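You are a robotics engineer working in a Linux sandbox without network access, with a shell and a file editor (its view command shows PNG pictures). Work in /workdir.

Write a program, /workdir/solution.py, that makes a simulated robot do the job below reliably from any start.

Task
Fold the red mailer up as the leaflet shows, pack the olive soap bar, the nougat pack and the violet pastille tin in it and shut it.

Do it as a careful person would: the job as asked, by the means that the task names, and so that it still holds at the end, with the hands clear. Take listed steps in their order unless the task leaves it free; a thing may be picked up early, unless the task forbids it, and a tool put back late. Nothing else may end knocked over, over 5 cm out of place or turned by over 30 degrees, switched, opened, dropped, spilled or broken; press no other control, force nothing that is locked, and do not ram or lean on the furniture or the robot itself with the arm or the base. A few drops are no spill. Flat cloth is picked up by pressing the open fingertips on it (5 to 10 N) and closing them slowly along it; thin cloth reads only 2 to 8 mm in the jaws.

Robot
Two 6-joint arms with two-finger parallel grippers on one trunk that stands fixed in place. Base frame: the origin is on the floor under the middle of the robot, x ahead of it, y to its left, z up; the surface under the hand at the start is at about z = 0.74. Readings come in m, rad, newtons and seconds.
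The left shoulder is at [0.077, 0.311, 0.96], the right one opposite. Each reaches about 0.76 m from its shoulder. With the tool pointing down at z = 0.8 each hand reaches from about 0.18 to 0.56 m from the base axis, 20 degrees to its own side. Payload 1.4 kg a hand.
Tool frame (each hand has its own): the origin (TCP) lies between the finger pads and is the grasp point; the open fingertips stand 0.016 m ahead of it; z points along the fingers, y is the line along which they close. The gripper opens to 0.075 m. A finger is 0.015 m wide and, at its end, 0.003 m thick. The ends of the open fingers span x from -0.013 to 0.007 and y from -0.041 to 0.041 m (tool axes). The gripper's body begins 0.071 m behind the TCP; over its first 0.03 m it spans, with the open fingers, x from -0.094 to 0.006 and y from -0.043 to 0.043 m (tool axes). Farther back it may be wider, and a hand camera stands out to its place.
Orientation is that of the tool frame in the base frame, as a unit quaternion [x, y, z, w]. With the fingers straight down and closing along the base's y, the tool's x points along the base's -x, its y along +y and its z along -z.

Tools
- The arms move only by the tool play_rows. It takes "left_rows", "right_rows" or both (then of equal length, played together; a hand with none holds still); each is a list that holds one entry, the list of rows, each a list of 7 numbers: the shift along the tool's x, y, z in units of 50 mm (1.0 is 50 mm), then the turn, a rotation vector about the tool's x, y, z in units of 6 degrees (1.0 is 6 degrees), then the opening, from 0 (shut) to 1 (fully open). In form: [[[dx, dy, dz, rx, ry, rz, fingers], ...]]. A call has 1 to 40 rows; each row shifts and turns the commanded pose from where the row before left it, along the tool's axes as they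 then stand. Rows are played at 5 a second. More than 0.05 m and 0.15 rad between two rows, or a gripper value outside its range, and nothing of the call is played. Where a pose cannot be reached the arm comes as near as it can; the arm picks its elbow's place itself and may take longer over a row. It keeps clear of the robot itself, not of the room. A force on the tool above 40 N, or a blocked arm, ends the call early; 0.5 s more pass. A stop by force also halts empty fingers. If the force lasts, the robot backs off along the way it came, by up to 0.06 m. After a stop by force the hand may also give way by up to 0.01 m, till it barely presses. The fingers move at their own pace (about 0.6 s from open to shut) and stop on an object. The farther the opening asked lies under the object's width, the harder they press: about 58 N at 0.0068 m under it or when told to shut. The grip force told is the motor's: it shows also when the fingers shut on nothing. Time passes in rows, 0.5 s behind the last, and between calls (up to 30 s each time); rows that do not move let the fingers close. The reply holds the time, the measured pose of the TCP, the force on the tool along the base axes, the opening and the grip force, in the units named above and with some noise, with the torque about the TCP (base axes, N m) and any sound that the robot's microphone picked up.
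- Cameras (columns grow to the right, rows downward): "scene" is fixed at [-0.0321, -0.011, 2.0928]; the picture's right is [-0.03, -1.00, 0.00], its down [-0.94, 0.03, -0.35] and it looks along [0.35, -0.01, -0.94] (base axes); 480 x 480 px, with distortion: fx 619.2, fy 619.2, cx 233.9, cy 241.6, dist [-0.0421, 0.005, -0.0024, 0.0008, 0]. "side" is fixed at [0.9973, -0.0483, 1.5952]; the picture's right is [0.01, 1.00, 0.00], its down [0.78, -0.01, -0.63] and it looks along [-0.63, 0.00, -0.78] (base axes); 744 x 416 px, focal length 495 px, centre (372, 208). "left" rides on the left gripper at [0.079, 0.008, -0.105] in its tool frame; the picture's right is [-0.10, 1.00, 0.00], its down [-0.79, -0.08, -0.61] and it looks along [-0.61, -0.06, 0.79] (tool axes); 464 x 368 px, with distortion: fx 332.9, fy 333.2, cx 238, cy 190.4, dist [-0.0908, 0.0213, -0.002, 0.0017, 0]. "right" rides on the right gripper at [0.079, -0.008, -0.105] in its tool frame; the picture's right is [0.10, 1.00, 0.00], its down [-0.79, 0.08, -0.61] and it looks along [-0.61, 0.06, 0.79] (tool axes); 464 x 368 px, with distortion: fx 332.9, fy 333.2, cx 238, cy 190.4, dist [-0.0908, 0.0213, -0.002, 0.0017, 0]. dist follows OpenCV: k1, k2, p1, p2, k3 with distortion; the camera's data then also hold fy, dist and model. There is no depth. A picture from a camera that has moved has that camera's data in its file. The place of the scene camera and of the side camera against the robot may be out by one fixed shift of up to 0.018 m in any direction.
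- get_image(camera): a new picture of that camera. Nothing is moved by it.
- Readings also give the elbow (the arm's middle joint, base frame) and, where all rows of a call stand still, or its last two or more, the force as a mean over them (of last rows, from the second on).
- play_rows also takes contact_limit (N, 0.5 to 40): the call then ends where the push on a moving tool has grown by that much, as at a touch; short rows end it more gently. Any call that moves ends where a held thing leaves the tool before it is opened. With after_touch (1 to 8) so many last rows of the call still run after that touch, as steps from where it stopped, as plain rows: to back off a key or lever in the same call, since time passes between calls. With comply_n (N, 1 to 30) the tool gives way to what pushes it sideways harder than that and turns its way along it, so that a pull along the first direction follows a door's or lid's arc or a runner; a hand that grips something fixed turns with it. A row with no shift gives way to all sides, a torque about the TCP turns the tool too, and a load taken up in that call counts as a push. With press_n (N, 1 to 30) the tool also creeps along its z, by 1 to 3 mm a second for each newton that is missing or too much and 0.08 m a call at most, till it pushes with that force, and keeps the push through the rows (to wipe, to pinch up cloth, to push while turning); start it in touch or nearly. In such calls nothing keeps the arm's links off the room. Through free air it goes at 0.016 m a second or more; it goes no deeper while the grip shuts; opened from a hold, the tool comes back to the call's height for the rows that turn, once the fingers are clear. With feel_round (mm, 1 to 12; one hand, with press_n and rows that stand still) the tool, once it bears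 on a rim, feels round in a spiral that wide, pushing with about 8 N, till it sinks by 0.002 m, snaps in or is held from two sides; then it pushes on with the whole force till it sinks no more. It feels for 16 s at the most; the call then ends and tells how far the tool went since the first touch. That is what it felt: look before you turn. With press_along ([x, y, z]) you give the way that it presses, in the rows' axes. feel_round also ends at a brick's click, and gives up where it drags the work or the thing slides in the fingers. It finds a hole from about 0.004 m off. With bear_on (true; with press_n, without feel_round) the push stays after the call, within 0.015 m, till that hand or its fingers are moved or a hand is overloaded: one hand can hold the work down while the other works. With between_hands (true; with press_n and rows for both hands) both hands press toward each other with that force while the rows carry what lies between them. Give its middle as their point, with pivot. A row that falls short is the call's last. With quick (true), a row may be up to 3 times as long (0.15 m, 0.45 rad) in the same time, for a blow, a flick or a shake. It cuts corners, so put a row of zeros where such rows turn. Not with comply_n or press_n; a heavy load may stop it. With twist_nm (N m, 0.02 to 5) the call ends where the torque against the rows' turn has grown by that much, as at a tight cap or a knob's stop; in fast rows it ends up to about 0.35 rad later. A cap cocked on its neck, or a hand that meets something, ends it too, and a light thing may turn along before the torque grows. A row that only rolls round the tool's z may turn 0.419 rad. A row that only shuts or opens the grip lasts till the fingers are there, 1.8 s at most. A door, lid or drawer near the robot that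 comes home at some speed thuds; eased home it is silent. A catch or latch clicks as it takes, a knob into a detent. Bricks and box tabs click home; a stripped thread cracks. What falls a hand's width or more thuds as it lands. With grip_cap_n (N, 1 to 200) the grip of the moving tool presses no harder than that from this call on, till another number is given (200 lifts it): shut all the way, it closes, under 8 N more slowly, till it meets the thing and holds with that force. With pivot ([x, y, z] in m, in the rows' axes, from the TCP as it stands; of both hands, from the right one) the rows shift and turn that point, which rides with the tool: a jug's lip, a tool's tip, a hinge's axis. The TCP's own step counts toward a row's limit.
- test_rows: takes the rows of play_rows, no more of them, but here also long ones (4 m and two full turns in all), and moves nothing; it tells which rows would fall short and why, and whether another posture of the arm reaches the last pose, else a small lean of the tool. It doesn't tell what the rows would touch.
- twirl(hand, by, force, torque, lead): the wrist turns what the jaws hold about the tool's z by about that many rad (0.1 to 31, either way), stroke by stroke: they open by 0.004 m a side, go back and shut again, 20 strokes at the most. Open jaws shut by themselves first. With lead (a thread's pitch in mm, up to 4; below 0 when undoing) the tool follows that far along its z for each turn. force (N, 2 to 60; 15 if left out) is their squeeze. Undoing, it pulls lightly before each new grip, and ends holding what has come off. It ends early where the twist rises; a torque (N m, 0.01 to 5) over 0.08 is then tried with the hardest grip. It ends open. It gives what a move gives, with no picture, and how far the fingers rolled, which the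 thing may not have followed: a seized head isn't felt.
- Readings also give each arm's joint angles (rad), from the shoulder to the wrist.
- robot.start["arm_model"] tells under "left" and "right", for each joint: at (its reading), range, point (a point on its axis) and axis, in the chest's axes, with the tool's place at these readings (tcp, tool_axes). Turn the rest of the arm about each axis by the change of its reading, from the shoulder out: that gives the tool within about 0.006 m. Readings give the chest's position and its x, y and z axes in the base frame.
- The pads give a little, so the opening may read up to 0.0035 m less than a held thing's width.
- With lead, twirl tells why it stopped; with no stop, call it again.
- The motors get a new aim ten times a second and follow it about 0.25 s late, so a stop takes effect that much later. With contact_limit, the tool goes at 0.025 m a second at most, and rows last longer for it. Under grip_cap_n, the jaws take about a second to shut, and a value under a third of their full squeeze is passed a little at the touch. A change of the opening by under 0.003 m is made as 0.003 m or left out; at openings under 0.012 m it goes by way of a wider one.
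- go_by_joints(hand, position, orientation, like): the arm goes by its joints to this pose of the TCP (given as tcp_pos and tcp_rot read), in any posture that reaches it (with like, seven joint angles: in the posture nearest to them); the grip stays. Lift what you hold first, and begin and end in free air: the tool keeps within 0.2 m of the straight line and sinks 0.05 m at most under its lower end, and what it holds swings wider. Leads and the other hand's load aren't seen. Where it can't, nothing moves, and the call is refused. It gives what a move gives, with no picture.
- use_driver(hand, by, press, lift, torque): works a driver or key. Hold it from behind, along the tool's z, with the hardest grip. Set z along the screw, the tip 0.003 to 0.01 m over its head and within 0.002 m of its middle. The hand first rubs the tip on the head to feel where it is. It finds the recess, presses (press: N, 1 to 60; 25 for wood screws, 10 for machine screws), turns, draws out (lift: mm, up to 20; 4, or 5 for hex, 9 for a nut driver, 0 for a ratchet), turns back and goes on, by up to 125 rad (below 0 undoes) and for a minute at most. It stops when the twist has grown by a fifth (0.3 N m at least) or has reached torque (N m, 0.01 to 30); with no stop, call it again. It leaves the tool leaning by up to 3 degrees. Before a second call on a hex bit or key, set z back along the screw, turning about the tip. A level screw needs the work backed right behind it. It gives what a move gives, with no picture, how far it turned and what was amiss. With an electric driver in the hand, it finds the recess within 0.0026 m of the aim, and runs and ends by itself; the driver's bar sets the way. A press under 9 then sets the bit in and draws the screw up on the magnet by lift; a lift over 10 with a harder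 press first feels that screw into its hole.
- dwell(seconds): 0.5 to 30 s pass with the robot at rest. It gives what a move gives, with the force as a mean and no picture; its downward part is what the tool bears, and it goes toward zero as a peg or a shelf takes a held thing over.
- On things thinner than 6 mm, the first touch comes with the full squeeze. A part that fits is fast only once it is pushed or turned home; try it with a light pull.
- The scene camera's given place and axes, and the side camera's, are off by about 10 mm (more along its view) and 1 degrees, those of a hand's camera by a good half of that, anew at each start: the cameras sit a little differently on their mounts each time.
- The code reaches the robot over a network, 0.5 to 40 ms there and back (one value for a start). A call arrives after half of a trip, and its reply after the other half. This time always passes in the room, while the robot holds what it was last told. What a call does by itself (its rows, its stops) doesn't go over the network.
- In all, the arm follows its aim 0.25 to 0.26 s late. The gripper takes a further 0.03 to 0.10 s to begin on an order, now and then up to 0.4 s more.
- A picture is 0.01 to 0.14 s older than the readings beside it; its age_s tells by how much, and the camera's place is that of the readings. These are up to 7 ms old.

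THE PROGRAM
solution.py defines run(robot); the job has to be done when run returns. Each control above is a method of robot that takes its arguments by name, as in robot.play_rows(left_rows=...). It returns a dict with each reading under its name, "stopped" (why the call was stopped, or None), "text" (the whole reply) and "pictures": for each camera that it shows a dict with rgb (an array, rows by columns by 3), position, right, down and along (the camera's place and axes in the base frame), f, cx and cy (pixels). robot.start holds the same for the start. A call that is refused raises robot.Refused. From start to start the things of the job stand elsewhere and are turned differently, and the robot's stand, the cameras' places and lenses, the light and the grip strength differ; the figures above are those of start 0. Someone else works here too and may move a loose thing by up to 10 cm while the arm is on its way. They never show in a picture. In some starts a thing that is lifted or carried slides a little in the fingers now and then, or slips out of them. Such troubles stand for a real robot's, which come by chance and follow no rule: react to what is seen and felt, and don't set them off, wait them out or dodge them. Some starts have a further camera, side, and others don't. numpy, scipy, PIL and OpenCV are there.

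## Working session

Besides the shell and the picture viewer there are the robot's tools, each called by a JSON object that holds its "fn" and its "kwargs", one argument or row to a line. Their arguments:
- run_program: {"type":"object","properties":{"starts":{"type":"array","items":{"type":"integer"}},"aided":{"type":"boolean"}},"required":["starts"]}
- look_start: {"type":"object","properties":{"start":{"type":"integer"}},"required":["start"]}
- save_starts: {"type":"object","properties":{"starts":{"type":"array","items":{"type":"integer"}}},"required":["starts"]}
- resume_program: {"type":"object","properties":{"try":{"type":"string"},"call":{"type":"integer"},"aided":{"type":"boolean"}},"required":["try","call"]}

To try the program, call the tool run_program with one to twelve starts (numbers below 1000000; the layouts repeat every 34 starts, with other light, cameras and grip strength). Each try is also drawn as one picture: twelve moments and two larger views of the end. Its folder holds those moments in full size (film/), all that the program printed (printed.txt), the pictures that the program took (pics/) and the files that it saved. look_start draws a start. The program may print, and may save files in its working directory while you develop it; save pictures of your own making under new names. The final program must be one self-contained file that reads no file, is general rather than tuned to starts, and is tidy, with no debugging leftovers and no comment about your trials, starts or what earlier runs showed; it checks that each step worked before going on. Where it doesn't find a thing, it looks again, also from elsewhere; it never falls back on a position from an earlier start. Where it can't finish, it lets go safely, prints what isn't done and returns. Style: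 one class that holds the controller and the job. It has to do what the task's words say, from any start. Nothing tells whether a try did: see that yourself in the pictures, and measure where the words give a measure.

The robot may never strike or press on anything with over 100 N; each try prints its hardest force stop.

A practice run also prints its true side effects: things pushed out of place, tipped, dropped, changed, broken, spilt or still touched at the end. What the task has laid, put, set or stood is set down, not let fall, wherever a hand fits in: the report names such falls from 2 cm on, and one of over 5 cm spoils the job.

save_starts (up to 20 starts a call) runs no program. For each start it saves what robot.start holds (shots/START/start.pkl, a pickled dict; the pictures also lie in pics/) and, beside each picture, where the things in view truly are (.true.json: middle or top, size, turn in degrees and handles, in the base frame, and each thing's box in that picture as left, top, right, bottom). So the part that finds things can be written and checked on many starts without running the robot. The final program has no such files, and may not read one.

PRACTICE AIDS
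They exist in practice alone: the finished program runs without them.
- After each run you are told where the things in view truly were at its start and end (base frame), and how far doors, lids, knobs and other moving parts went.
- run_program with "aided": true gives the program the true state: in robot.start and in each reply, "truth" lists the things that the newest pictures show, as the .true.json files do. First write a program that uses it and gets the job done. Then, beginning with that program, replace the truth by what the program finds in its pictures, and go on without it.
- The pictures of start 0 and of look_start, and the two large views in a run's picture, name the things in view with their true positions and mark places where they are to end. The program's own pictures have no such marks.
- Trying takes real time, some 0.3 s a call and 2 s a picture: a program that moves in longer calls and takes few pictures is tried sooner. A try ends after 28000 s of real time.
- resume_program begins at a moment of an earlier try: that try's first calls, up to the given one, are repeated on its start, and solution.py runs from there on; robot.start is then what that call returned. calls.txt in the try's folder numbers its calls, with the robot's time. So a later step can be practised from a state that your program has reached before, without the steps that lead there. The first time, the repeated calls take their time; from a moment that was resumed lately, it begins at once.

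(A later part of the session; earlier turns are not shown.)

```bash
cd /workdir && cat src/50_steps.py
```

```text
    # ------------------------------------------------------------------ the walls

    def lift_front(self):
        """Tilts the floor up against the pinned back wall, which starts the back crease, and pinches the front wall."""
        edge, tilt = (-0.1172, 0.03), self.fold['back']
        self.pin('right', 'back', 0.097, 0.0, self.aim(90, 22, 40))
        if tilt < 15:
            first = self.get_under('left', 'floor', edge, 90)
        else:
            self.fold['floor'] = tilt
            self.track('floor')
            first = (max(self.fold['floor'] - 8, 10), 0.018, 0, 0.45, 0, 38, 45)
            pose = self.stroke('floor', edge, 90, first)[0]
            self.travel('left', pose[:3], 0.04 * pose[1][:, 2])
        keys = [(22, 0.006, 2, 0.45, 0, 38, 42), (45, 0.018, 0, 0.45, 0, 38, 45), (92, 0.02, 0, 0.45, 0, 38, 28)]
        self.play({'left': self.stroke('floor', edge, 90, first, *(key for key in keys if key[0] > first[0]), lift=1.5),
                   'right': self.line('right', [(None, None, None, -16 * UP)])})
        self.catch_up('left', self.crease('floor', 92)[0][:, 2])
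        self.wait(7)
        self.play({'left': self.stroke('floor', edge, 90, keys[-1], (64, 0.02, 0, 0.3, 0, 38, 26))})
        self.grip('left', 0.0)
        if self.width('left') < 0.001:
            raise Hindered('the front edge slid off the finger')
        self.fold.update(floor=64, back=64)
        self.shift('right', 0.02 * UP - 0.07 * self.goal['right'][1][:, 2])
        self.park('right')
        self.fold['back'] = 53
        self.play({'left': self.carry('left', 'front', (*self.box, 5, 59, 0), (*self.box, 0, 70, 3), (*self.box, 0, 90, 2))})

    def raise_front(self):
        """Takes the mailer by its front wall, and bends that well over, since card springs back."""
        if self.fold['front'] < 25:
            self.lift_front()
        else:
            self.pinch('left', -1, -0.03, 38)
        box = self.stations['overbend']
        self.play({'left': self.carry('left', 'front', (*box, 0, 90, 1), (*box, 0, 100, 3), (*box, 0, 147, 4))})
        self.wait(12)
        self.play({'left': self.carry('left', 'front', (*box, 0, 86, 1), (*box[:2], -75, 0, 86, 1))})
        self.fold['back'] = 42
        self.let_go('left')
        self.park('left')
        self.track('front', 'back')

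    def raise_back(self):
        """Pins the left side panel, and pushes the lid from behind till the back wall is bent well over."""
        self.slide(self.stations['back'])
        self.pin('left', 'left inner', 0.0, 0.196, self.aim(0, 15), 0.55)
        start = min(self.fold['back'] - 7, 80)
        keys = [(start, 0.208, -0.16, 10, 0, 62), (start, 0.208, -0.085, 10, 0, 62), (90, 0.208, -0.06, 10, 0, 58),
                (120, 0.18, -0.05, 10, 0, 48), (151, 0.135, -0.04, 10, 0, 35)]
        self.travel('right', self.shove('back', keys[0])[0])
        self.settle('right', 0.003)
        self.play({'right': self.shove('back', *keys)})
        self.catch_up('right', self.crease('back', 151)[0][:, 2])
        self.wait(22)
        self.play({'right': self.shove('back', keys[4], keys[3], (86, 0.208, -0.07, 10, 0, 54),
                                       (80, 0.208, -0.19, 10, 0, 54))})
        self.fold['back'] = 85
        self.park('right')
        self.shift('left', 0.08 * UP)
        self.park('left')
        self.track('back')

    def fold_in(self, side, part):
        """Pushes an ear or a wing round from outside and well into the box, and keeps it there a while."""
        s, panel = SIDE[side], f'{side} {part}'
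        a, keys = TUCKS[part]
        keys = [(angle, a, s * b, s * yaw, 0, -62 * s) for angle, b, yaw in keys]
        path, across, home = self.shove(panel, *keys), *(self.crease(panel, angle)[0][:, 2] for angle in (10, keys[-1][0]))
        lead = [(path[0][0] - gap * across, *path[0][1:]) for gap in (0.022, 0.017, 0.012, 0.008, 0.004)]
        self.travel(side, lead[0], 0.04 * path[0][1][:, 2])
        self.settle(side, 0.003)
        if part == 'wing':
            self.play({side: lead})
            self.follow(side, path + path[-1:] * 7, 7)
            self.wait(12)
            self.play({side: self.shove(panel, keys[-1], (80, *keys[-1][1:]))})
        else:
            self.play({side: lead + path + [(*path[-1], home)]})
            self.catch_up(side, home, 5)
            self.wait(12)
        self.fold[panel] = 88 if part == 'wing' else 85
        self.shift(side, -0.09 * self.goal[side][1][:, 2])

    def fold_ears(self, side):
        self.hold(OTHER[side], self.stations[f'{side} ears'], -0.02, 25, 8)
        for part in ('back ear', 'front ear'):
            if self.fold[f'{side} {part}'] < 65:
                self.fold_in(side, part)
        self.let_go(OTHER[side])
        self.park(OTHER[side])
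        self.inspect([side], (0, 0.1, 0.03), (-90, -70, -50, -30), 0, f'{side} back ear', f'{side} front ear')

    def lift_side(self, side):
        """Gets under a flat side panel and lifts it upright once, so that it stays raised."""
        panel, top, edge = f'{side} outer', f'{side} top', (0.008, SIDE[side] * 0.2238)
        if self.fold[top] + self.fold[f'{side} inner'] < 15:
            under = self.get_under(side, panel, edge, 0)
            upright = (92, 0.018, 0, 0.45, 0, 33, 15)
            self.play({side: self.stroke(panel, edge, 0, under, (25, 0.006, 2, 0.45, 0, 35, 40),
                                         (50, 0.016, 0, 0.45, 0, 34, 38), upright, lift=1.5)})
            self.wait(4)
            self.play({side: self.stroke(panel, edge, 0, upright, (50, 0.016, 0, 0.45, 0, 33, 40),
                                         (50, -0.02, 0, 0.45, 0, 33, 40))})
            self.fold[panel] = 49
            self.track(panel)
            if self.fold[panel] > 25:
                return
            self.fold.update({panel: 0, top: 2 * self.fold[panel]})
            self.track(top)
            if self.fold[top] < 15:
                raise Hindered(f'the {side} side panel slid off the finger')
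        self.pull_side(side)

    def pull_side(self, side):
        """Where only the inner half of a side panel has come up: pinches that and pulls the outer half up by it."""
        s, outer, top, inner = SIDE[side], f'{side} outer', f'{side} top', f'{side} inner'

        def pose(angle, bend, out, opening):
            frame, origin = self.frames(fold={**self.fold, outer: angle, top: bend - self.fold[inner]})[inner]
            return origin + frame @ [0.008, s * (0.208 + out), 0], self.aim(0, 28, s * (angle + bend - 90)), opening

        angle, bend = self.fold[outer], self.fold[top] + self.fold[inner]
        self.travel(side, pose(angle, max(bend, 30), 0.03, 0.45), -0.02 * UP)
        self.settle(side, 0.002)
        self.move(side, pose(angle, max(bend, 30), 0, 0.45), (None, None, 0.0), (None,))
        if not 0.001 < self.width(side) < 0.008:
            raise Hindered(f'the {side} side panel is not in the jaws')
        self.play({side: [pose(*key, 0, 0.0) for key in self.between([(angle, max(bend, 30)), (35, 25), (86, 15)], [4, 4])]})
        self.wait(4)
        self.play({side: [pose(*key) for key in self.between(
            [(86, 15, 0, 0), (48, 20, 0, 0), (48, 20, 0, 0.45), (48, 20, 0.04, 0.45)], [4, 4, 0.01, 0.15])]})
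        self.fold.update({outer: 48, top: 20 - self.fold[inner]})
        self.track(outer, top)
        if self.fold[outer] < 25:
            raise Hindered(f'the {side} side panel does not stay up')

    def nudge_back(self, side):
        """Sets the back wall quite upright, so that its ear doesn't stand in the way of the side wall's top."""
        s = SIDE[side]
        keys = [(angle, 0.185, 0.11 * s, -10 * s, 0, -62 * s) for angle in (min(self.fold['back'], 80) - 9, 98, 74)]
        path = self.shove('back', *keys[:2])
        self.travel(side, path[0], 0.04 * path[0][1][:, 2])
        self.play({side: path})
        self.wait(3)
        self.play({side: self.shove('back', *keys[1:])})
        self.fold['back'] = 85
        self.shift(side, -0.06 * path[0][1][:, 2])

    def clasp(self, side, lean, depth, gap=None):
        """The pose of shut jaws round a rolled side wall, leaning into the box, with the tips so far below its top."""
        s, tilt = SIDE[side], np.radians(lean)
        axes = self.aim(0, 33, s * lean)
        gap = gap or 0.0097 * np.cos(tilt) + depth * np.sin(tilt)
        return self.at(0.01, s * (0.0948 + depth * np.sin(tilt)), 0.0645 - depth) - gap / 2 * s * axes[:, 1], axes, 0.0, FREE

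    def stand_side(self, side):
        """Poses in which a hand stands a raised side panel upright and rolls its inner half over the ears."""
        s, panel, start = SIDE[side], f'{side} outer', self.fold[f'{side} outer'] - 14
        keys = [(0, 0.034, 0, 20, 2), (30, 0.034, 0.5, 20, 3.5), (60, 0.034, 0.76, 18, 3), (90, 0.036, 0.7, 10, 3),
                (120, 0.042, 0.68, -4, 3), (150, 0.05, 0.58, -14, 2)]
        if self.fold[f'{side} top'] + self.fold[f'{side} inner'] < 45:
            return self.shove(panel, (start, 0, 0.2 * s, 0, 33, -52 * s), (60, 0, 0.197 * s, 0, 33, -42 * s),
                              (90, 0, 0.197 * s, 0, 33, -20 * s)) + self.roll_over(side, *keys)
        path = []
        for angle, roll in self.between([(np.clip(start, 25, 70), 42), (75, 34), (94, 20)], [4, 4]):
            frame, origin = self.crease(panel, angle)
            axes = self.aim(0, 33, -s * roll)
            path.append((origin + frame @ [0, s * 0.136, -CARD / 2] - s * 0.95 * JAW / 2 * axes[:, 1], axes, 0.95, FREE))
        return path + self.roll_over(side, (105, 0.044, 0.8, 8, 1), *keys[-2:])

    def roll_side(self, side):
        """Rolls a side panel up and over the ears, and works its tabs into the floor's slots."""
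        panels, holder = [f'{side} {part}' for part in ('outer', 'top', 'inner')], OTHER[side]
        first = not self.latched[holder]
        front = 83 if first else 90
        self.hold(holder, self.stations[f'{side} wall'], front=front)
        if self.fold[panels[0]] < 20:
            self.lift_side(side)
        if first:
            self.fold['front'] = front
            self.play({holder: self.carry(holder, 'front', (*self.box, 0, 90, 13))})
            self.nudge_back(side)
        path = self.stand_side(side)
        self.travel(side, path[0], 0.04 * path[0][1][:, 2])
        self.play({side: path})
        self.fold.update(dict.fromkeys(panels, 90))
        self.move(side, (*self.clasp(side, 14, 0.034, 0.04)[:2], 0.58), step=0.008)
        self.seat_tabs(side)
        self.let_go(holder)
        self.park(holder)
        self.track(*panels, hand=side)
        if self.fold[panels[0]] > 80 and self.fold[panels[1]] + self.fold[panels[2]] > 160:
            self.press_top(side)
        self.seating = None
        self.park(side)
        self.track(*panels)

    def seat_tabs(self, side):
        """Squeezes the rolled wall, so that its tabs come over their slots, and rocks the jaws till they click in."""
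        self.seating = side
        self.play({side: [self.clasp(side, 14, 0.036, 0.03)] * 3}, grip_cap_n=45)
        self.move(side, self.clasp(side, 14, 0.038))
        for press in (7, 7, 9, 11, 13):
            self.grip(side, (self.width(side) + 0.005) / JAW)
            self.move(side, (*self.clasp(side, 2, 0.036)[:2], 0.013 / JAW, FREE), step=0.003)
            self.grip(side, 0.0)
            self.move(side, (*self.clasp(side, 14, 0.036)[:3], -press * UP), step=0.003)
            if self.latched[side]:
                break
        self.grip(side, (self.width(side) + 0.005) / JAW)
        self.move(side, (None, None, 0.6, FREE), (None,), grip_cap_n=200)
        self.let_go(side, 0.8)
        if not self.latched[side]:
            self.move(side, (self.goal[side][0] + 0.06 * UP, None, 1.0))

    def press_top(self, side):
        """Presses the top of a rolled wall home."""
        b = SIDE[side] * 0.0875
        self.move(side, (self.at(0, b, 0.076), self.aim(0, 33), 0.0))
        self.settle(side)
        self.move(side, (self.at(0, b, 0.069),), (None, None, None, -16 * UP), (None,), step=0.005)
        self.shift(side, 0.05 * UP)

    # ------------------------------------------------------------------ the lid

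    def fold_wing(self, side):
        self.hold(OTHER[side], self.stations[f'{side} wing'])
        self.fold_in(side, 'wing')
        self.wings_in.add(side)
        self.let_go(OTHER[side])
        self.park(OTHER[side])
        self.inspect([side], (0.04, 0.09, 0.11), (0, -15, -30, 15), 45, f'{side} wing', 'lid')

    def on_flap(self, hand, *keys):
        """Poses in which the pad of the upper finger bears on the tuck flap from outside.

        Each key gives: the flap's angle, how far the lid gives way, the tool's angle from upright, the tips'
        distance from the crease, the gap of the jaws, and the pushes down and toward the back."""
        s, back, path = SIDE[hand], turn('z', self.box[2])[:, 0], []
        for flap, lid, lean, reach, gap, down, push in self.between(keys, [5, 5, 5, 0.008, 0.008, 2, 2]):
            frame, origin = self.frames(fold={**self.fold, 'flap': flap, 'lid': self.fold['lid'] + lid})['flap']
            axes = self.aim(-90 * s, 36, s * lean)
            clear = (0.058 - reach) * np.sin(np.radians(max(lean - flap - lid, 0)))
            path.append((origin + frame @ [0.2216 + reach, 0.015 * s, -0.002] + s * (clear - gap / 2) * axes[:, 1],
                         axes, gap / JAW, push * back - down * UP))
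        return path

    def fold_flap(self, hand):
        """Pinches the tuck flap and breaks its crease, then presses its end down till it is bent well over."""
        self.slide(self.stations['lid'])
        start = self.fold['flap']
        if start < 30:
            path = []
            for flap, back, down in self.between([(start, 0, 0), (start, 0, 7), (start + 20, 2.5, 7), (50, 1.5, 6),
                                                  (78, 0.5, 4), (42, 0, 0)], [5, 1, 3.5]):
                frame, origin = self.crease('flap', flap)
                path.append((origin + frame @ [0.2336, 0.015 * SIDE[hand], 0],
                             frame @ turn('y', 90) @ self.lean(-90 * SIDE[hand], 36), 0.0,
                             back * turn('z', self.box[2])[:, 0] - down * UP))
            self.come_to(hand, (path[0][0] - 0.06 * path[0][1][:, 2], path[0][1], 0.6), FREE, 0.008)
            self.move(hand, path[0][:2])
            self.settle(hand, 0.002)
            self.grip(hand, 0.0)
            if self.width(hand) < 0.001:
                raise Hindered('the tuck flap is not in the jaws')
            self.play({hand: path[:-8]})
            self.wait(3)
            self.play({hand: path[-8:] + self.on_flap(hand, *[(36, 0, 42, 0.012, 0.014, 0, 0)] * 3,
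                                                      (36, 0, 42, 0.052, 0.014, 0, 0))})
            start = 42
        else:
            pose = self.on_flap(hand, (start - 8, 0, min(start, 70), 0.052, 0.025, 0, 0))[0]
            self.travel(hand, pose, 0.03 * pose[1][:, 2])
            self.settle(hand, 0.002)
        keys = [(start - 6, 0, min(start, 70), 0.052, 0.014, 0, 0), (start - 2, 1, min(start + 20, 76), 0.052, 0.02, 1.5, 0.5),
                (max(start, 66), 3, 76, 0.053, 0.02, 4, 0.5), (90, 5, 72, 0.052, 0.02, 4, 0.5),
                (110, 3, 68, 0.048, 0.02, 3.5, 1), (123, 2, 67, 0.047, 0.02, 3, 1.3)]
        self.play({hand: self.on_flap(hand, *keys)})
        self.wait(8)
        self.play({hand: self.on_flap(hand, keys[-1], (95, 1, 66, 0.046, 0.02, 0, 0), (60, 0, 64, 0.048, 0.02, 0, 0),
                                      (60, 0, 64, 0.085, 0.02, 0, 0))})
        self.fold['flap'] = 73
        self.park(hand)
        self.track('flap', 'lid')

    def astride(self, hand, *keys):
        """Poses in which the jaws stand astride the corner between lid and tuck flap.

        Each key gives: the angles of lid and flap, the front finger's distance from the flap's crease, and the pushes
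        toward the lid's crease and round it."""
        s, path = SIDE[hand], []
        for lid, flap, reach, down, push in self.between(keys, [4, 5, 0.005, 2, 2]):
            lean = np.interp(lid, [10, 20, 40, 56, 70], [2, 5, 15, 27, 35])
            frames = self.frames(fold={**self.fold, 'lid': lid, 'flap': flap})
            axes, (frame, origin) = self.aim(-90 * s, 36, s * lean), frames['lid']
            front = frames['flap'][1] + frames['flap'][0] @ [0.2216 + reach, 0.012 * s, -0.002]
            gap = ((front - origin) @ frame[:, 2] + 0.002) / -(s * axes[:, 1] @ frame[:, 2])
            gap = min(gap + 0.0006 * max(115 - flap, 0), 0.056)
            path.append((front + gap / 2 * s * axes[:, 1], axes, gap / JAW, frame @ [-down, 0, push]))
        return path

    def lower_lid(self, hand):
        """Keeps the tuck flap bent between the jaws while they lower the lid, till the flap is inside the front wall."""
        flap, lid = self.fold['flap'], min(self.fold['lid'], 40)
        keys = [(self.fold['lid'] + 2, flap, 0.046, 0, 0), (lid + 5, max(95, flap), 0.046, 2.5, 0), (lid + 3, 112, 0.042, 2.5, 0),
                (lid + 2, 122, 0.036, 2.5, 0), (lid + 6, 122, 0.036, 3, 2.5), (max(lid + 7, 20), 122, 0.036, 2.5, 3.5)]
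        tip, axes, opening, _ = self.astride(hand, keys[0])[0]
        self.come_to(hand, (tip - 0.012 * axes[:, 2], axes, opening), -0.01 * UP, 0.002)
        self.play({hand: self.line(hand, [(tip,)], 0.008) + self.astride(hand, *keys)})
        for key in [(42, 122, 0.035, 2, 3.5), (57, 121, 0.034, 2, 3.5), (70, 120, 0.032, 1.5, 3.5)]:
            if key[0] > keys[-1][0]:
                self.play({hand: self.astride(hand, keys[-1], key)})
                keys.append(key)
            if key[0] < 60 and self.lag(hand) @ self.crease('lid', key[0])[0][:, 2] > 0.02:
                self.wings_in.clear()
                raise Hindered('a wing of the lid catches on a side wall')
        self.catch_up(hand, self.crease('lid', 70)[0][:, 2], 7)

    def on_lid(self, hand, *keys):
        """Poses in which the rear finger bears on the lid.

        Each key gives: the lid's angle, the gap of the jaws, the tool's angle from upright and the push."""
        s, path = SIDE[hand], []
        for lid, gap, lean, push in self.between(keys, [4, 0.008, 5, 2]):
            axes, (frame, origin) = self.aim(-90 * s, 36, s * lean), self.crease('lid', lid)
            path.append((origin + frame @ [0.1896, 0.012 * s, -CARD / 2] - gap / 2 * s * axes[:, 1], axes, gap / JAW,
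                         push * frame[:, 2]))
        return path

    def shut_lid(self, hand):
        """Lowers the lid, presses it home, and looks from both sides whether it stays shut with flap and wings inside."""
        self.slide(self.stations['lid'])
        if self.fold['lid'] < 62:
            self.lower_lid(hand)
            push = np.linalg.norm(self.goal[hand][3])
            keys = [(70, 0.037, 35, push), (74, 0.045, 14, push), (78, 0.065, 5, push), (91, 0.07, 0, 11)]
        else:
            keys = [(self.fold['lid'] - 12, 0.07, 0, 0), (self.fold['lid'], 0.07, 0, 0), (91, 0.07, 0, 13)]
            self.come_to(hand, self.on_lid(hand, keys[0])[0][:3], -0.02 * UP, 0.003)
        self.play({hand: self.on_lid(hand, *keys)})
        self.wait(30)
        self.fold.update(lid=90, flap=90)
        self.shift(hand, 0.06 * UP)
        self.wait(5)
        views = self.inspect([hand, OTHER[hand]], (-0.02, 0.05, 0.05), (-75, -60, -90, -45), 60,
                             'lid', 'flap', 'left wing', 'right wing')
        self.shut = self.fold['lid'] > (72 if views else 84) and sum(map(self.gape, views)) < 15e-6
        if not self.shut:
            self.fold['lid'] = min(self.fold['lid'], 84)

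    def gape(self, view):
        """The area (m^2) of the black hole that shows at the lid's near front corner while the lid is ajar."""
        corner = self.at(-0.045, 0.08 * SIDE[view['name']], 0.066)
        pixel, red = np.linalg.norm(corner - view['place']) / view['f'], view['light'][..., 0]
        near = cv2.circle(np.zeros(red.shape, 'u1'), self.project(view, corner).astype(int).tolist(), int(0.014 / pixel), 1, -1)
        usual = np.median(red[self.silhouette(view, self.frames()) > 0])
        return (near * (red < usual / 4)).sum() * pixel ** 2
```

```bash
cd /workdir && cat src/45_goods.py src/60_job.py
```

```text
    # ------------------------------------------------------------------ handling the goods

    def room_at(self, hand, tip, axes, space, opening=0.9):
        """How easily (rad) a hand takes a pose, its fingers clear of all that isn't low."""
        fingers = self.finger_points(opening)[::7] @ axes.T + tip
        clear = space(fingers[fingers[:, 2] > TABLE + 0.022]).min() > 0.007 and fingers[:, 2].min() > TABLE
        return self.ease(hand, tip, axes, space) if clear else -1.0

    def gaze(self, hand, point, distances, yaws, slope=0):
        """Has a hand's camera look at a point, slope degrees off straight down or near that; None if it can't."""
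        space, choices = self.surroundings(), []
        for distance, yaw, pitch in itertools.product(distances, yaws, slope + np.arange(-25, 21, 10)):
            axes = self.lean(yaw, pitch)
            ray = axes @ [-0.42, 0, 0.91]
            tip = point - distance * ray - axes @ self.mount[hand][0]
            room = min(self.room_at(hand, tip, axes, space), 10 * (space(tip) - 0.02), 0.2)
            wish = np.cos(np.radians(pitch + 25 - slope)) - distance / 2 - abs(yaw - yaws[0]) / 3000
            choices.append((room + wish - 9 * (room < 0.05), tip, axes))
        score, tip, axes = max(choices, key=lambda choice: choice[0])
        if score < 0:
            return None
        self.travel(hand, (tip, axes, 1.0))
        return self.look(hand)

    def find(self, name):
        """Finds one of the goods with the fixed cameras, else with the hands' cameras from place after place."""
        self.goods.pop(name, None)
        views, pose = [self.look(camera) for camera in self.fixed], None
        for some in [views] + [[view] for view in views]:
            pose = self.spot(name, some) if pose is None else pose
        for (hand, s), (x, y) in itertools.product(SIDE.items(), [(0.2, 0.1), (0.38, 0.1), (0.25, 0.3)]):
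            if pose is None:
                point = np.array([self.near + x, (self.left if s > 0 else self.right) - s * y, TABLE])
                self.park(OTHER[hand])
                view = self.gaze(hand, point, [0.33], s * np.array([-90, -60, -30, 0, 30]))
                pose = view and self.spot(name, [view])
        if pose is None:
            self.decoys[name].clear()
            raise Hindered(f'the {name} is nowhere to be seen')
        self.goods[name] = pose

    def grasp_pose(self, place, yaw, pitch):
        """The pose of the jaws round a thing that lies on the table."""
        axes = self.lean(yaw, pitch)
        return np.array([*place[:2], TABLE + 0.004 + 0.01 * np.sin(np.radians(pitch))]) + 0.003 * axes[:, 0] * [1, 1, 0], axes

    def best_grasp(self, name, pose, pitches, hands, space):
        """The hand, yaw and pitch by which one of the goods at a pose is taken most easily; None if it can't be."""
        width, length, _ = GOODS[name]
        others = np.vstack([self.outline(other, at) for other, at in self.goods.items() if other != name] + [FREE])
        yaws = [(yaw, 0) for yaw in range(-180, 180, 15)] if width == length else [
            (pose[2] + way + skew, abs(skew)) for way in (0, 180) for skew in (0, -12, 12)]
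        best = (0.04, None)
        for hand, pitch, (yaw, skew) in itertools.product(hands, pitches, yaws):
            tip, axes = self.grasp_pose(pose, yaw, pitch)
            fingers = tip + np.outer([-1, 1], axes[:, 1]) * (width / 2 + 0.015)
            room = min(self.room_at(hand, tip, axes, space), 0.35,
                       20 * (np.linalg.norm(fingers[:, None] - others, axis=-1).min() - 0.008))
            if room > best[0]:
                room = min(room, self.room_at(hand, tip - 0.06 * axes[:, 2], axes, space))
                score = room * (1 - skew / 20) - 0.0002 * abs(wrap(yaw + 20 * SIDE[hand])) - 0.001 * abs(pitch - pitches[0])
                best = max(best, (score, (hand, yaw, pitch)), key=lambda choice: choice[0])
        return best[1]

    def elbow_room(self, name, points):
        """How far points keep from the ends of the bare strip and, with room for a finger, from mailer and other goods."""
        things = [self.outline(other, at) for other, at in self.goods.items() if other != name]
        things = [np.linspace(outline, outline.mean(axis=0), 3).reshape(-1, 3) for outline in things]
        gaps = [KDTree(np.vstack(part)[:, :2]).query(points[..., :2])[0] - more
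                for part, more in ((things + [FREE], 0.02), (self.card_points(), 0.006))]
        return np.vstack([gaps, self.room_on_table(points)]).min(axis=0)

    def free_place(self, name, grasps, space, now, later):
        """One of the grasps, and a pose in which it can lay one of the goods out of the way of the steps that come now.

        Better still if the pose is out of the way of the later steps too, and if it can be packed from there."""
        places = np.array(list(itertools.product(np.arange(self.near, 0.7, 0.01), np.arange(self.right, self.left, 0.01))))
        places = places[self.elbow_room(name, places) > GOODS[name][0] / 2 + 0.006]
        poses = np.array([(*place, heading) for place in places for heading in range(-80, 81, 20)])
        outlines = np.array([self.outline(name, (0, 0, heading))[::3] for heading in range(-80, 81, 20)])
        outlines = (outlines + np.c_[places, np.zeros(len(places))][:, None, None]).reshape(-1, 8, 3)
        gap = self.elbow_room(name, outlines).min(axis=1) - 0.004
        if now:
            gap = np.minimum(gap, self.clear_of_work(outlines, now).min(axis=1) - 0.008)
        poses, outlines, gap = poses[gap > 0], outlines[gap > 0], gap[gap > 0]
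        cost = -6 * np.minimum(gap, 0.025)
        if later and len(poses):
            cost += 0.3 * (self.clear_of_work(outlines, later).min(axis=1) < 0.012)
        best = (np.inf, None)
        for hand, yaw, pitch in grasps:
            costs = (cost + np.linalg.norm(poses[:, :2] - [0.45, 0.25 * SIDE[hand]], axis=1)
                     + np.linalg.norm(poses[:, :2] - self.goods[name][:2], axis=1) / 2
                     + 0.0005 * np.abs(poses[:, 2] + 20 * SIDE[hand]))
            for index in np.argsort(costs)[:1500]:
                pose = poses[index]
                if costs[index] < best[0] and self.room_at(hand, *self.grasp_pose(pose, pose[2], pitch), space) > 0.15:
                    handy = self.room_at(hand, *self.grasp_pose(pose, pose[2], PACKING[name].pitch), space) > 0.15
                    best = min(best, (costs[index] + 0.15 * (not handy), ((hand, yaw, pitch), pose)), key=lambda choice: choice[0])
        if best[1] is None:
            raise Hindered(f'there is no free place for the {name}')
        return best[1]

    def pull_nearer(self, name):
        """Draws one of the goods that can't be taken where it lies toward the robot, by one end, so that it trails."""
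        pose, space = self.goods[name], self.surroundings(name)
        hand = 'left' if pose[1] > self.box[1] else 'right'
        outward = np.degrees(np.arctan2(pose[1] - 0.3 * SIDE[hand], pose[0] - 0.06))
        choices = []
        for off, way, roll in itertools.product(range(-60, 61, 15), (-1, 1), (30, 42, 54)):
            pull, lengthwise = -0.1 * turn('z', outward + off)[:, 0], turn('z', pose[2])[:, 0]
            tip = [*pose[:2], TABLE + THICK] + lengthwise * np.sign(lengthwise @ pull) * (GOODS[name][1] / 2 - 0.016)
            axes = self.lean(outward + 90 * way, 0, -roll * way)
            gap = self.elbow_room(name, np.linspace(tip + pull / 3, tip + pull, 4)).min()
            room = min(self.room_at(hand, at, axes, space, 0.0) for at in (tip, tip + 0.03 * UP, tip + pull))
            choices.append((min(room, 0.3) + 8 * min(gap, 0.03) - abs(off) / 1000 - roll / 2000 - (room < 0), tip, axes, pull))
        score, tip, axes, pull = max(choices, key=lambda choice: choice[0])
        if score < 0:
            raise Hindered(f'the {name} is out of reach')
        self.travel(hand, (tip + 0.015 * UP, axes, 0.0), -0.015 * UP)
        self.settle(hand, 0.003)
        self.move(hand, (tip,), (None, None, None, -3.5 * UP), (tip + pull, None, None, 15 * pull - 3.5 * UP), step=0.008)
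        self.shift(hand, 0.04 * UP)
        self.park(hand)
        self.find(name)

    def pick(self, name, hand, yaw, pitch):
        """Takes one of the goods after a last look from close by; gives the middle of its underside in tool axes."""
        width, length, _ = GOODS[name]
        was = self.goods[name]
        tip, axes = self.grasp_pose(was, yaw, pitch)
        self.travel(hand, (tip + axes @ [0.012, 0, -0.06], axes, 1.0))
        pose = self.spot(name, [self.look(hand)], was)
        turned = 0 if pose is None or width == length else wrap(pose[2] - was[2], 180)
        self.decoys[name] = self.decoys[name] + [was] if pose is None else []
        if pose is None or np.linalg.norm(pose[:2] - was[:2]) > 0.025 or abs(turned) > 20:
            raise Hindered(f'the {name} is no longer where it was')
        self.goods[name] = pose
        tip, axes = self.grasp_pose(pose, yaw + turned, pitch)
        self.move(hand, (tip - 0.03 * axes[:, 2], axes, min(1.0, (width + 0.026) / JAW)))
        self.settle(hand)
        self.move(hand, (tip,), (None, None, None, -3 * UP), (None,), (None, None, None, -UP), step=0.01)
        self.grip(hand, 0.0, grip_cap_n=PACKING[name].grip)
        if abs(self.width(hand) - width) > 0.007:
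            raise Hindered(f'the {name} is not in the jaws')
        tip, axes = self.pose(hand)
        underside = (self.outline(name, self.goods.pop(name), 0.0) - tip) @ axes
        self.load = (hand, underside)
        self.shift(hand, (0.085 if pose[1] < self.right + 0.09 else 0.04) * UP)
        return underside.mean(axis=0) * [1, 0, 1]

    def set_down(self, name, hand, tip, axes, down, slide=FREE):
        """Carries one of the goods to a pose, coming in along down, sets it down there, slides it on and lets go."""
        width = GOODS[name][0]
        self.travel(hand, (tip - down, axes, 0.0), -0.01 * UP)
        self.settle(hand, 0.002)
        if self.width(hand) < width - 0.008:
            raise Hindered(f'the {name} has slipped out')
        self.move(hand, (tip - 0.009 * down / -down[2],), step=0.012)
        self.load = None
        with contextlib.suppress(Hindered):
            self.settle(hand, 0.002)
        self.move(hand, (tip + 0.003 * UP,), (tip + slide,), (tip + slide - 0.002 * UP,), step=0.004)
        self.move(hand, (tip + slide, None, (width + 0.007) / JAW), (None,))
        self.move(hand, (tip + 0.015 * UP,), (tip - 1.2 * down,), step=0.012, grip_cap_n=200)

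    def move_aside(self, name, now=(), later=()):
        """Lays one of the goods where it is out of the way of these steps and easy to take."""
        self.find(name)
        space = self.surroundings(name)
        grasps = [self.best_grasp(name, self.goods[name], [pitch], SIDE, space) for pitch in (15, 30, 42, 0)]
        if not any(grasps):
            return self.pull_nearer(name)
        (hand, yaw, pitch), pose = self.free_place(name, filter(None, grasps), space, now, later)
        held, axes = self.pick(name, hand, yaw, pitch), self.lean(pose[2], pitch)
        self.set_down(name, hand, [*pose[:2], TABLE] - axes @ held, axes, -(0.085 if pose[1] < self.right + 0.09 else 0.04) * UP)
        self.goods[name] = pose
        self.park(hand)
        self.find(name)

    def look_inside(self, name, hand):
        """Looks for one of the goods in the box; gives its place (a, b) there and its heading, or None."""
        view = self.gaze(hand, self.at(0, PACKING[name].b / 2, 0.02), [0.25, 0.3, 0.36],
                         self.box[2] - SIDE[hand] * np.array([0, 30, 60, 90]))
        self.park(hand)
        views = [self.look(camera) for camera in self.fixed]
        self.fit_mailer(views, ())
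        pose = self.spot(name, views + [view] * bool(view), self.box, inside=True)
        if pose is not None:
            pose = turn('z', -self.box[2]) @ (pose - self.box)
            return pose if (np.abs(pose[:2]) < [0.045, 0.075]).all() else None

    def put_in(self, name, hand, yaw, pitch):
        """Takes one of the goods and sets it down in its place in the box."""
        a, b, slide, heading, _, tilt, _ = PACKING[name]
        self.carried.add(name)
        held = self.pick(name, hand, yaw, pitch)
        self.track()
        level = turn('z', self.box[2])
        tilted = level @ (turn('y', -tilt) if heading else turn('x', tilt * np.sign(b)))
        axes = tilted @ self.lean(-SIDE[hand] * heading, pitch)
        underside = self.at(a, b, CARD + GOODS[name][0] / 2 * np.sin(np.radians(tilt)))
        beside = self.at(-0.04, 0.2 * SIDE[hand], 0.1)
        if self.room_at(hand, beside, axes, self.surroundings()) > 0.04:
            self.travel(hand, (beside, axes, 0.0))
        self.set_down(name, hand, underside - axes @ held, axes, -0.085 * (UP + tilted[:, 2] * [0.6, 0.6, 0]),
                      slide * level[:, 0])

    def push_home(self, name, pose):
        """Slides one of the goods that lies amiss in the box toward its place, under the fingertips."""
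        a, b, slide = PACKING[name][:3]
        hand = 'left' if pose[1] > 0 else 'right'
        spot = np.clip(pose[:2], [-0.03, -0.055], [0.015, 0.055])
        to = np.clip(spot + 1.2 * ([a + slide, b] - pose[:2]), [-0.03, -0.055], [0.02, 0.055])
        tip, end = self.at(*spot, CARD + THICK), self.at(*to, CARD + THICK)
        self.travel(hand, (tip + 0.02 * UP, self.aim(0, 20), 0.0), -0.05 * UP)
        self.settle(hand, 0.003)
        self.move(hand, (tip,), (None, None, None, -3.5 * UP), (end, None, None, 25 * (end - tip) - 3.5 * UP), step=0.006)
        self.shift(hand, 0.09 * UP)
        return self.look_inside(name, hand)

    def pack(self, name):
        """Packs one of the goods, and sees that it lies clear of where the tuck flap and the wings will come."""
        self.slide(self.stations['packing'])
        pose = self.look_inside(name, 'left') if name in self.carried else None
        if pose is None:
            self.find(name)
            grasp = self.best_grasp(name, self.goods[name], [PACKING[name].pitch], SIDE, self.surroundings(name))
            if grasp is None:
                return self.move_aside(name)
            self.put_in(name, *grasp)
            pose = self.look_inside(name, grasp[0])
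        for pushes in range(3):
            if pose is None:
                raise Hindered(f'the {name} is not in the box')
            a, b, _ = self.outline(name, pose).T
            astray = np.linalg.norm(pose[:2] - PACKING[name][:2]) > 0.025 and not pushes
            if pushes == 2 or not astray and a.min() > -0.044 and np.abs(b[a < 0.015]).max(initial=0) < 0.081:
                break
            pose = self.push_home(name, pose)
        self.packed[name] = pose

    # ------------------------------------------------------------------ the job

    def place_blank(self):
        """Drags the flat blank as far along the way to its station as one grip lasts."""
        way = np.array(self.way_of_blank())
        lasts, grip = self.nook_grip(way)
        if lasts < 3:
            raise Hindered('the blank is out of reach')
        self.drag(way[:lasts], grip)
        self.park(*SIDE)
        self.track()

    def blank_is_placed(self):
        miss = self.stations['blank'] - self.box
        return np.linalg.norm(miss[:2]) < 0.018 and abs(wrap(miss[2])) < 8

    def next_step(self):
        """The first step that is not done, as far as is seen: what it is, the stations it needs, and how it is done."""
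        fold = self.fold
        if not self.stations:
            return 'finding the blank', (), self.calibrate
        if fold['front'] < 60:
            stations = ('blank', 'overbend', 'back')
            if not self.blank_is_placed():
                return 'turning the blank', stations, self.place_blank
            return 'raising the front wall', stations, self.raise_front
        if fold['back'] < 62:
            return 'raising the back wall', ('back',), self.raise_back
        for side in SIDE:
            if fold[f'{side} outer'] < 25 and min(fold[f'{side} front ear'], fold[f'{side} back ear']) < 60:
                return f'folding the {side} ears', (f'{side} ears',), lambda: self.fold_ears(side)
        for side in ('right', 'left'):
            if not self.latched[side]:
                return f'locking the {side} wall', (f'{side} wall',), lambda: self.roll_side(side)
        for name in GOODS:
            if name not in self.packed:
                return f'packing the {name}', (), lambda: self.pack(name)
        if fold['lid'] < 35:
            for side in SIDE:
                if side not in self.wings_in or fold[f'{side} wing'] < 65:
                    return f'folding the {side} wing', (), lambda: self.fold_wing(side)
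            if fold['flap'] < 58:
                return 'folding the tuck flap', (), lambda: self.fold_flap('left')
        if not self.shut:
            return 'shutting the lid', (), lambda: self.shut_lid('left')
        return None

    def make_room(self, stations):
        """The step that gets one of the goods out of the way of the work at these stations, if any is in it."""
        order = list(STATIONS)
        later = order[order.index(stations[0]):order.index('packing')]
        for name in GOODS:
            if name not in self.goods:
                return f'finding the {name}', lambda: self.find(name)
        for name, pose in self.goods.items():
            if self.clear_of_work(self.outline(name, pose), stations).min() < 0.002:
                return f'moving the {name} aside', lambda: self.move_aside(name, stations, later)
        return None

    def withdraw(self):
        """Lets go of everything, low down if it is one of the goods, and takes both hands out of the way."""
        self.goal = {hand: (*self.pose(hand), self.goal[hand][2], FREE) for hand in SIDE}
        self.trim = dict.fromkeys(SIDE, np.zeros(6))
        load, self.load, self.seating = self.load, None, None
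        for hand in SIDE:
            tip, axes, _, _ = self.goal[hand]
            opening = min(self.width(hand) / JAW + 0.25, 1.0) if load or self.width(hand) < 0.02 else 1.0
            ways = [[(None, None, opening), (None,), (None,)], [(tip - 0.05 * axes[:, 2],), (tip - 0.05 * axes[:, 2] + 0.06 * UP,)]]
            if load and load[0] == hand and self.width(hand) > 0.02:
                tip = np.r_[tip[:2], TABLE + 0.012]
                ways = [[(tip,)], ways[0], [(tip + 0.1 * UP,)]]
            for way in ways if self.surroundings()(tip) < 0.07 else []:
                with contextlib.suppress(Hindered, self.robot.Refused):
                    self.move(hand, *way, grip_cap_n=200 if way is ways[-1] else 10)
        for hand in SIDE:
            with contextlib.suppress(Hindered, self.robot.Refused):
                self.park(hand)

    def recover(self):
        """After a mishap: gets clear, and looks at everything anew."""
        self.withdraw()
        if self.stations:
            self.fold['floor'] = 0.0
            self.goods = {}
            with contextlib.suppress(Hindered):
                self.track(*[panel for panel in PANELS if panel != 'floor' or self.fold['left front ear'] < 45])

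    def do(self):
        """Takes step after step, each till it is seen to be done, and gives up on one that fails time and again."""
        attempts = collections.Counter()
        while step := self.next_step():
            what, stations, action = step
            what, action = stations and self.make_room(stations) or (what, action)
            attempts[what] += 1
            if attempts[what] > 8:
                self.withdraw()
                print(f'Not done: {what}, and all that comes after it.')
                return
            try:
                action()
            except (Hindered, self.robot.Refused) as trouble:
                print(f'While {what}: {trouble}')
                self.recover()
        self.withdraw()
        astray = [panel for panel in ('flap', 'left wing', 'right wing') if self.fold[panel] < 60]
        print(f"Not done: tucking in the lid's {' and '.join(astray)}." if astray else 'The mailer is folded, packed and shut.')


def run(robot):
    MailerJob(robot).do()
```

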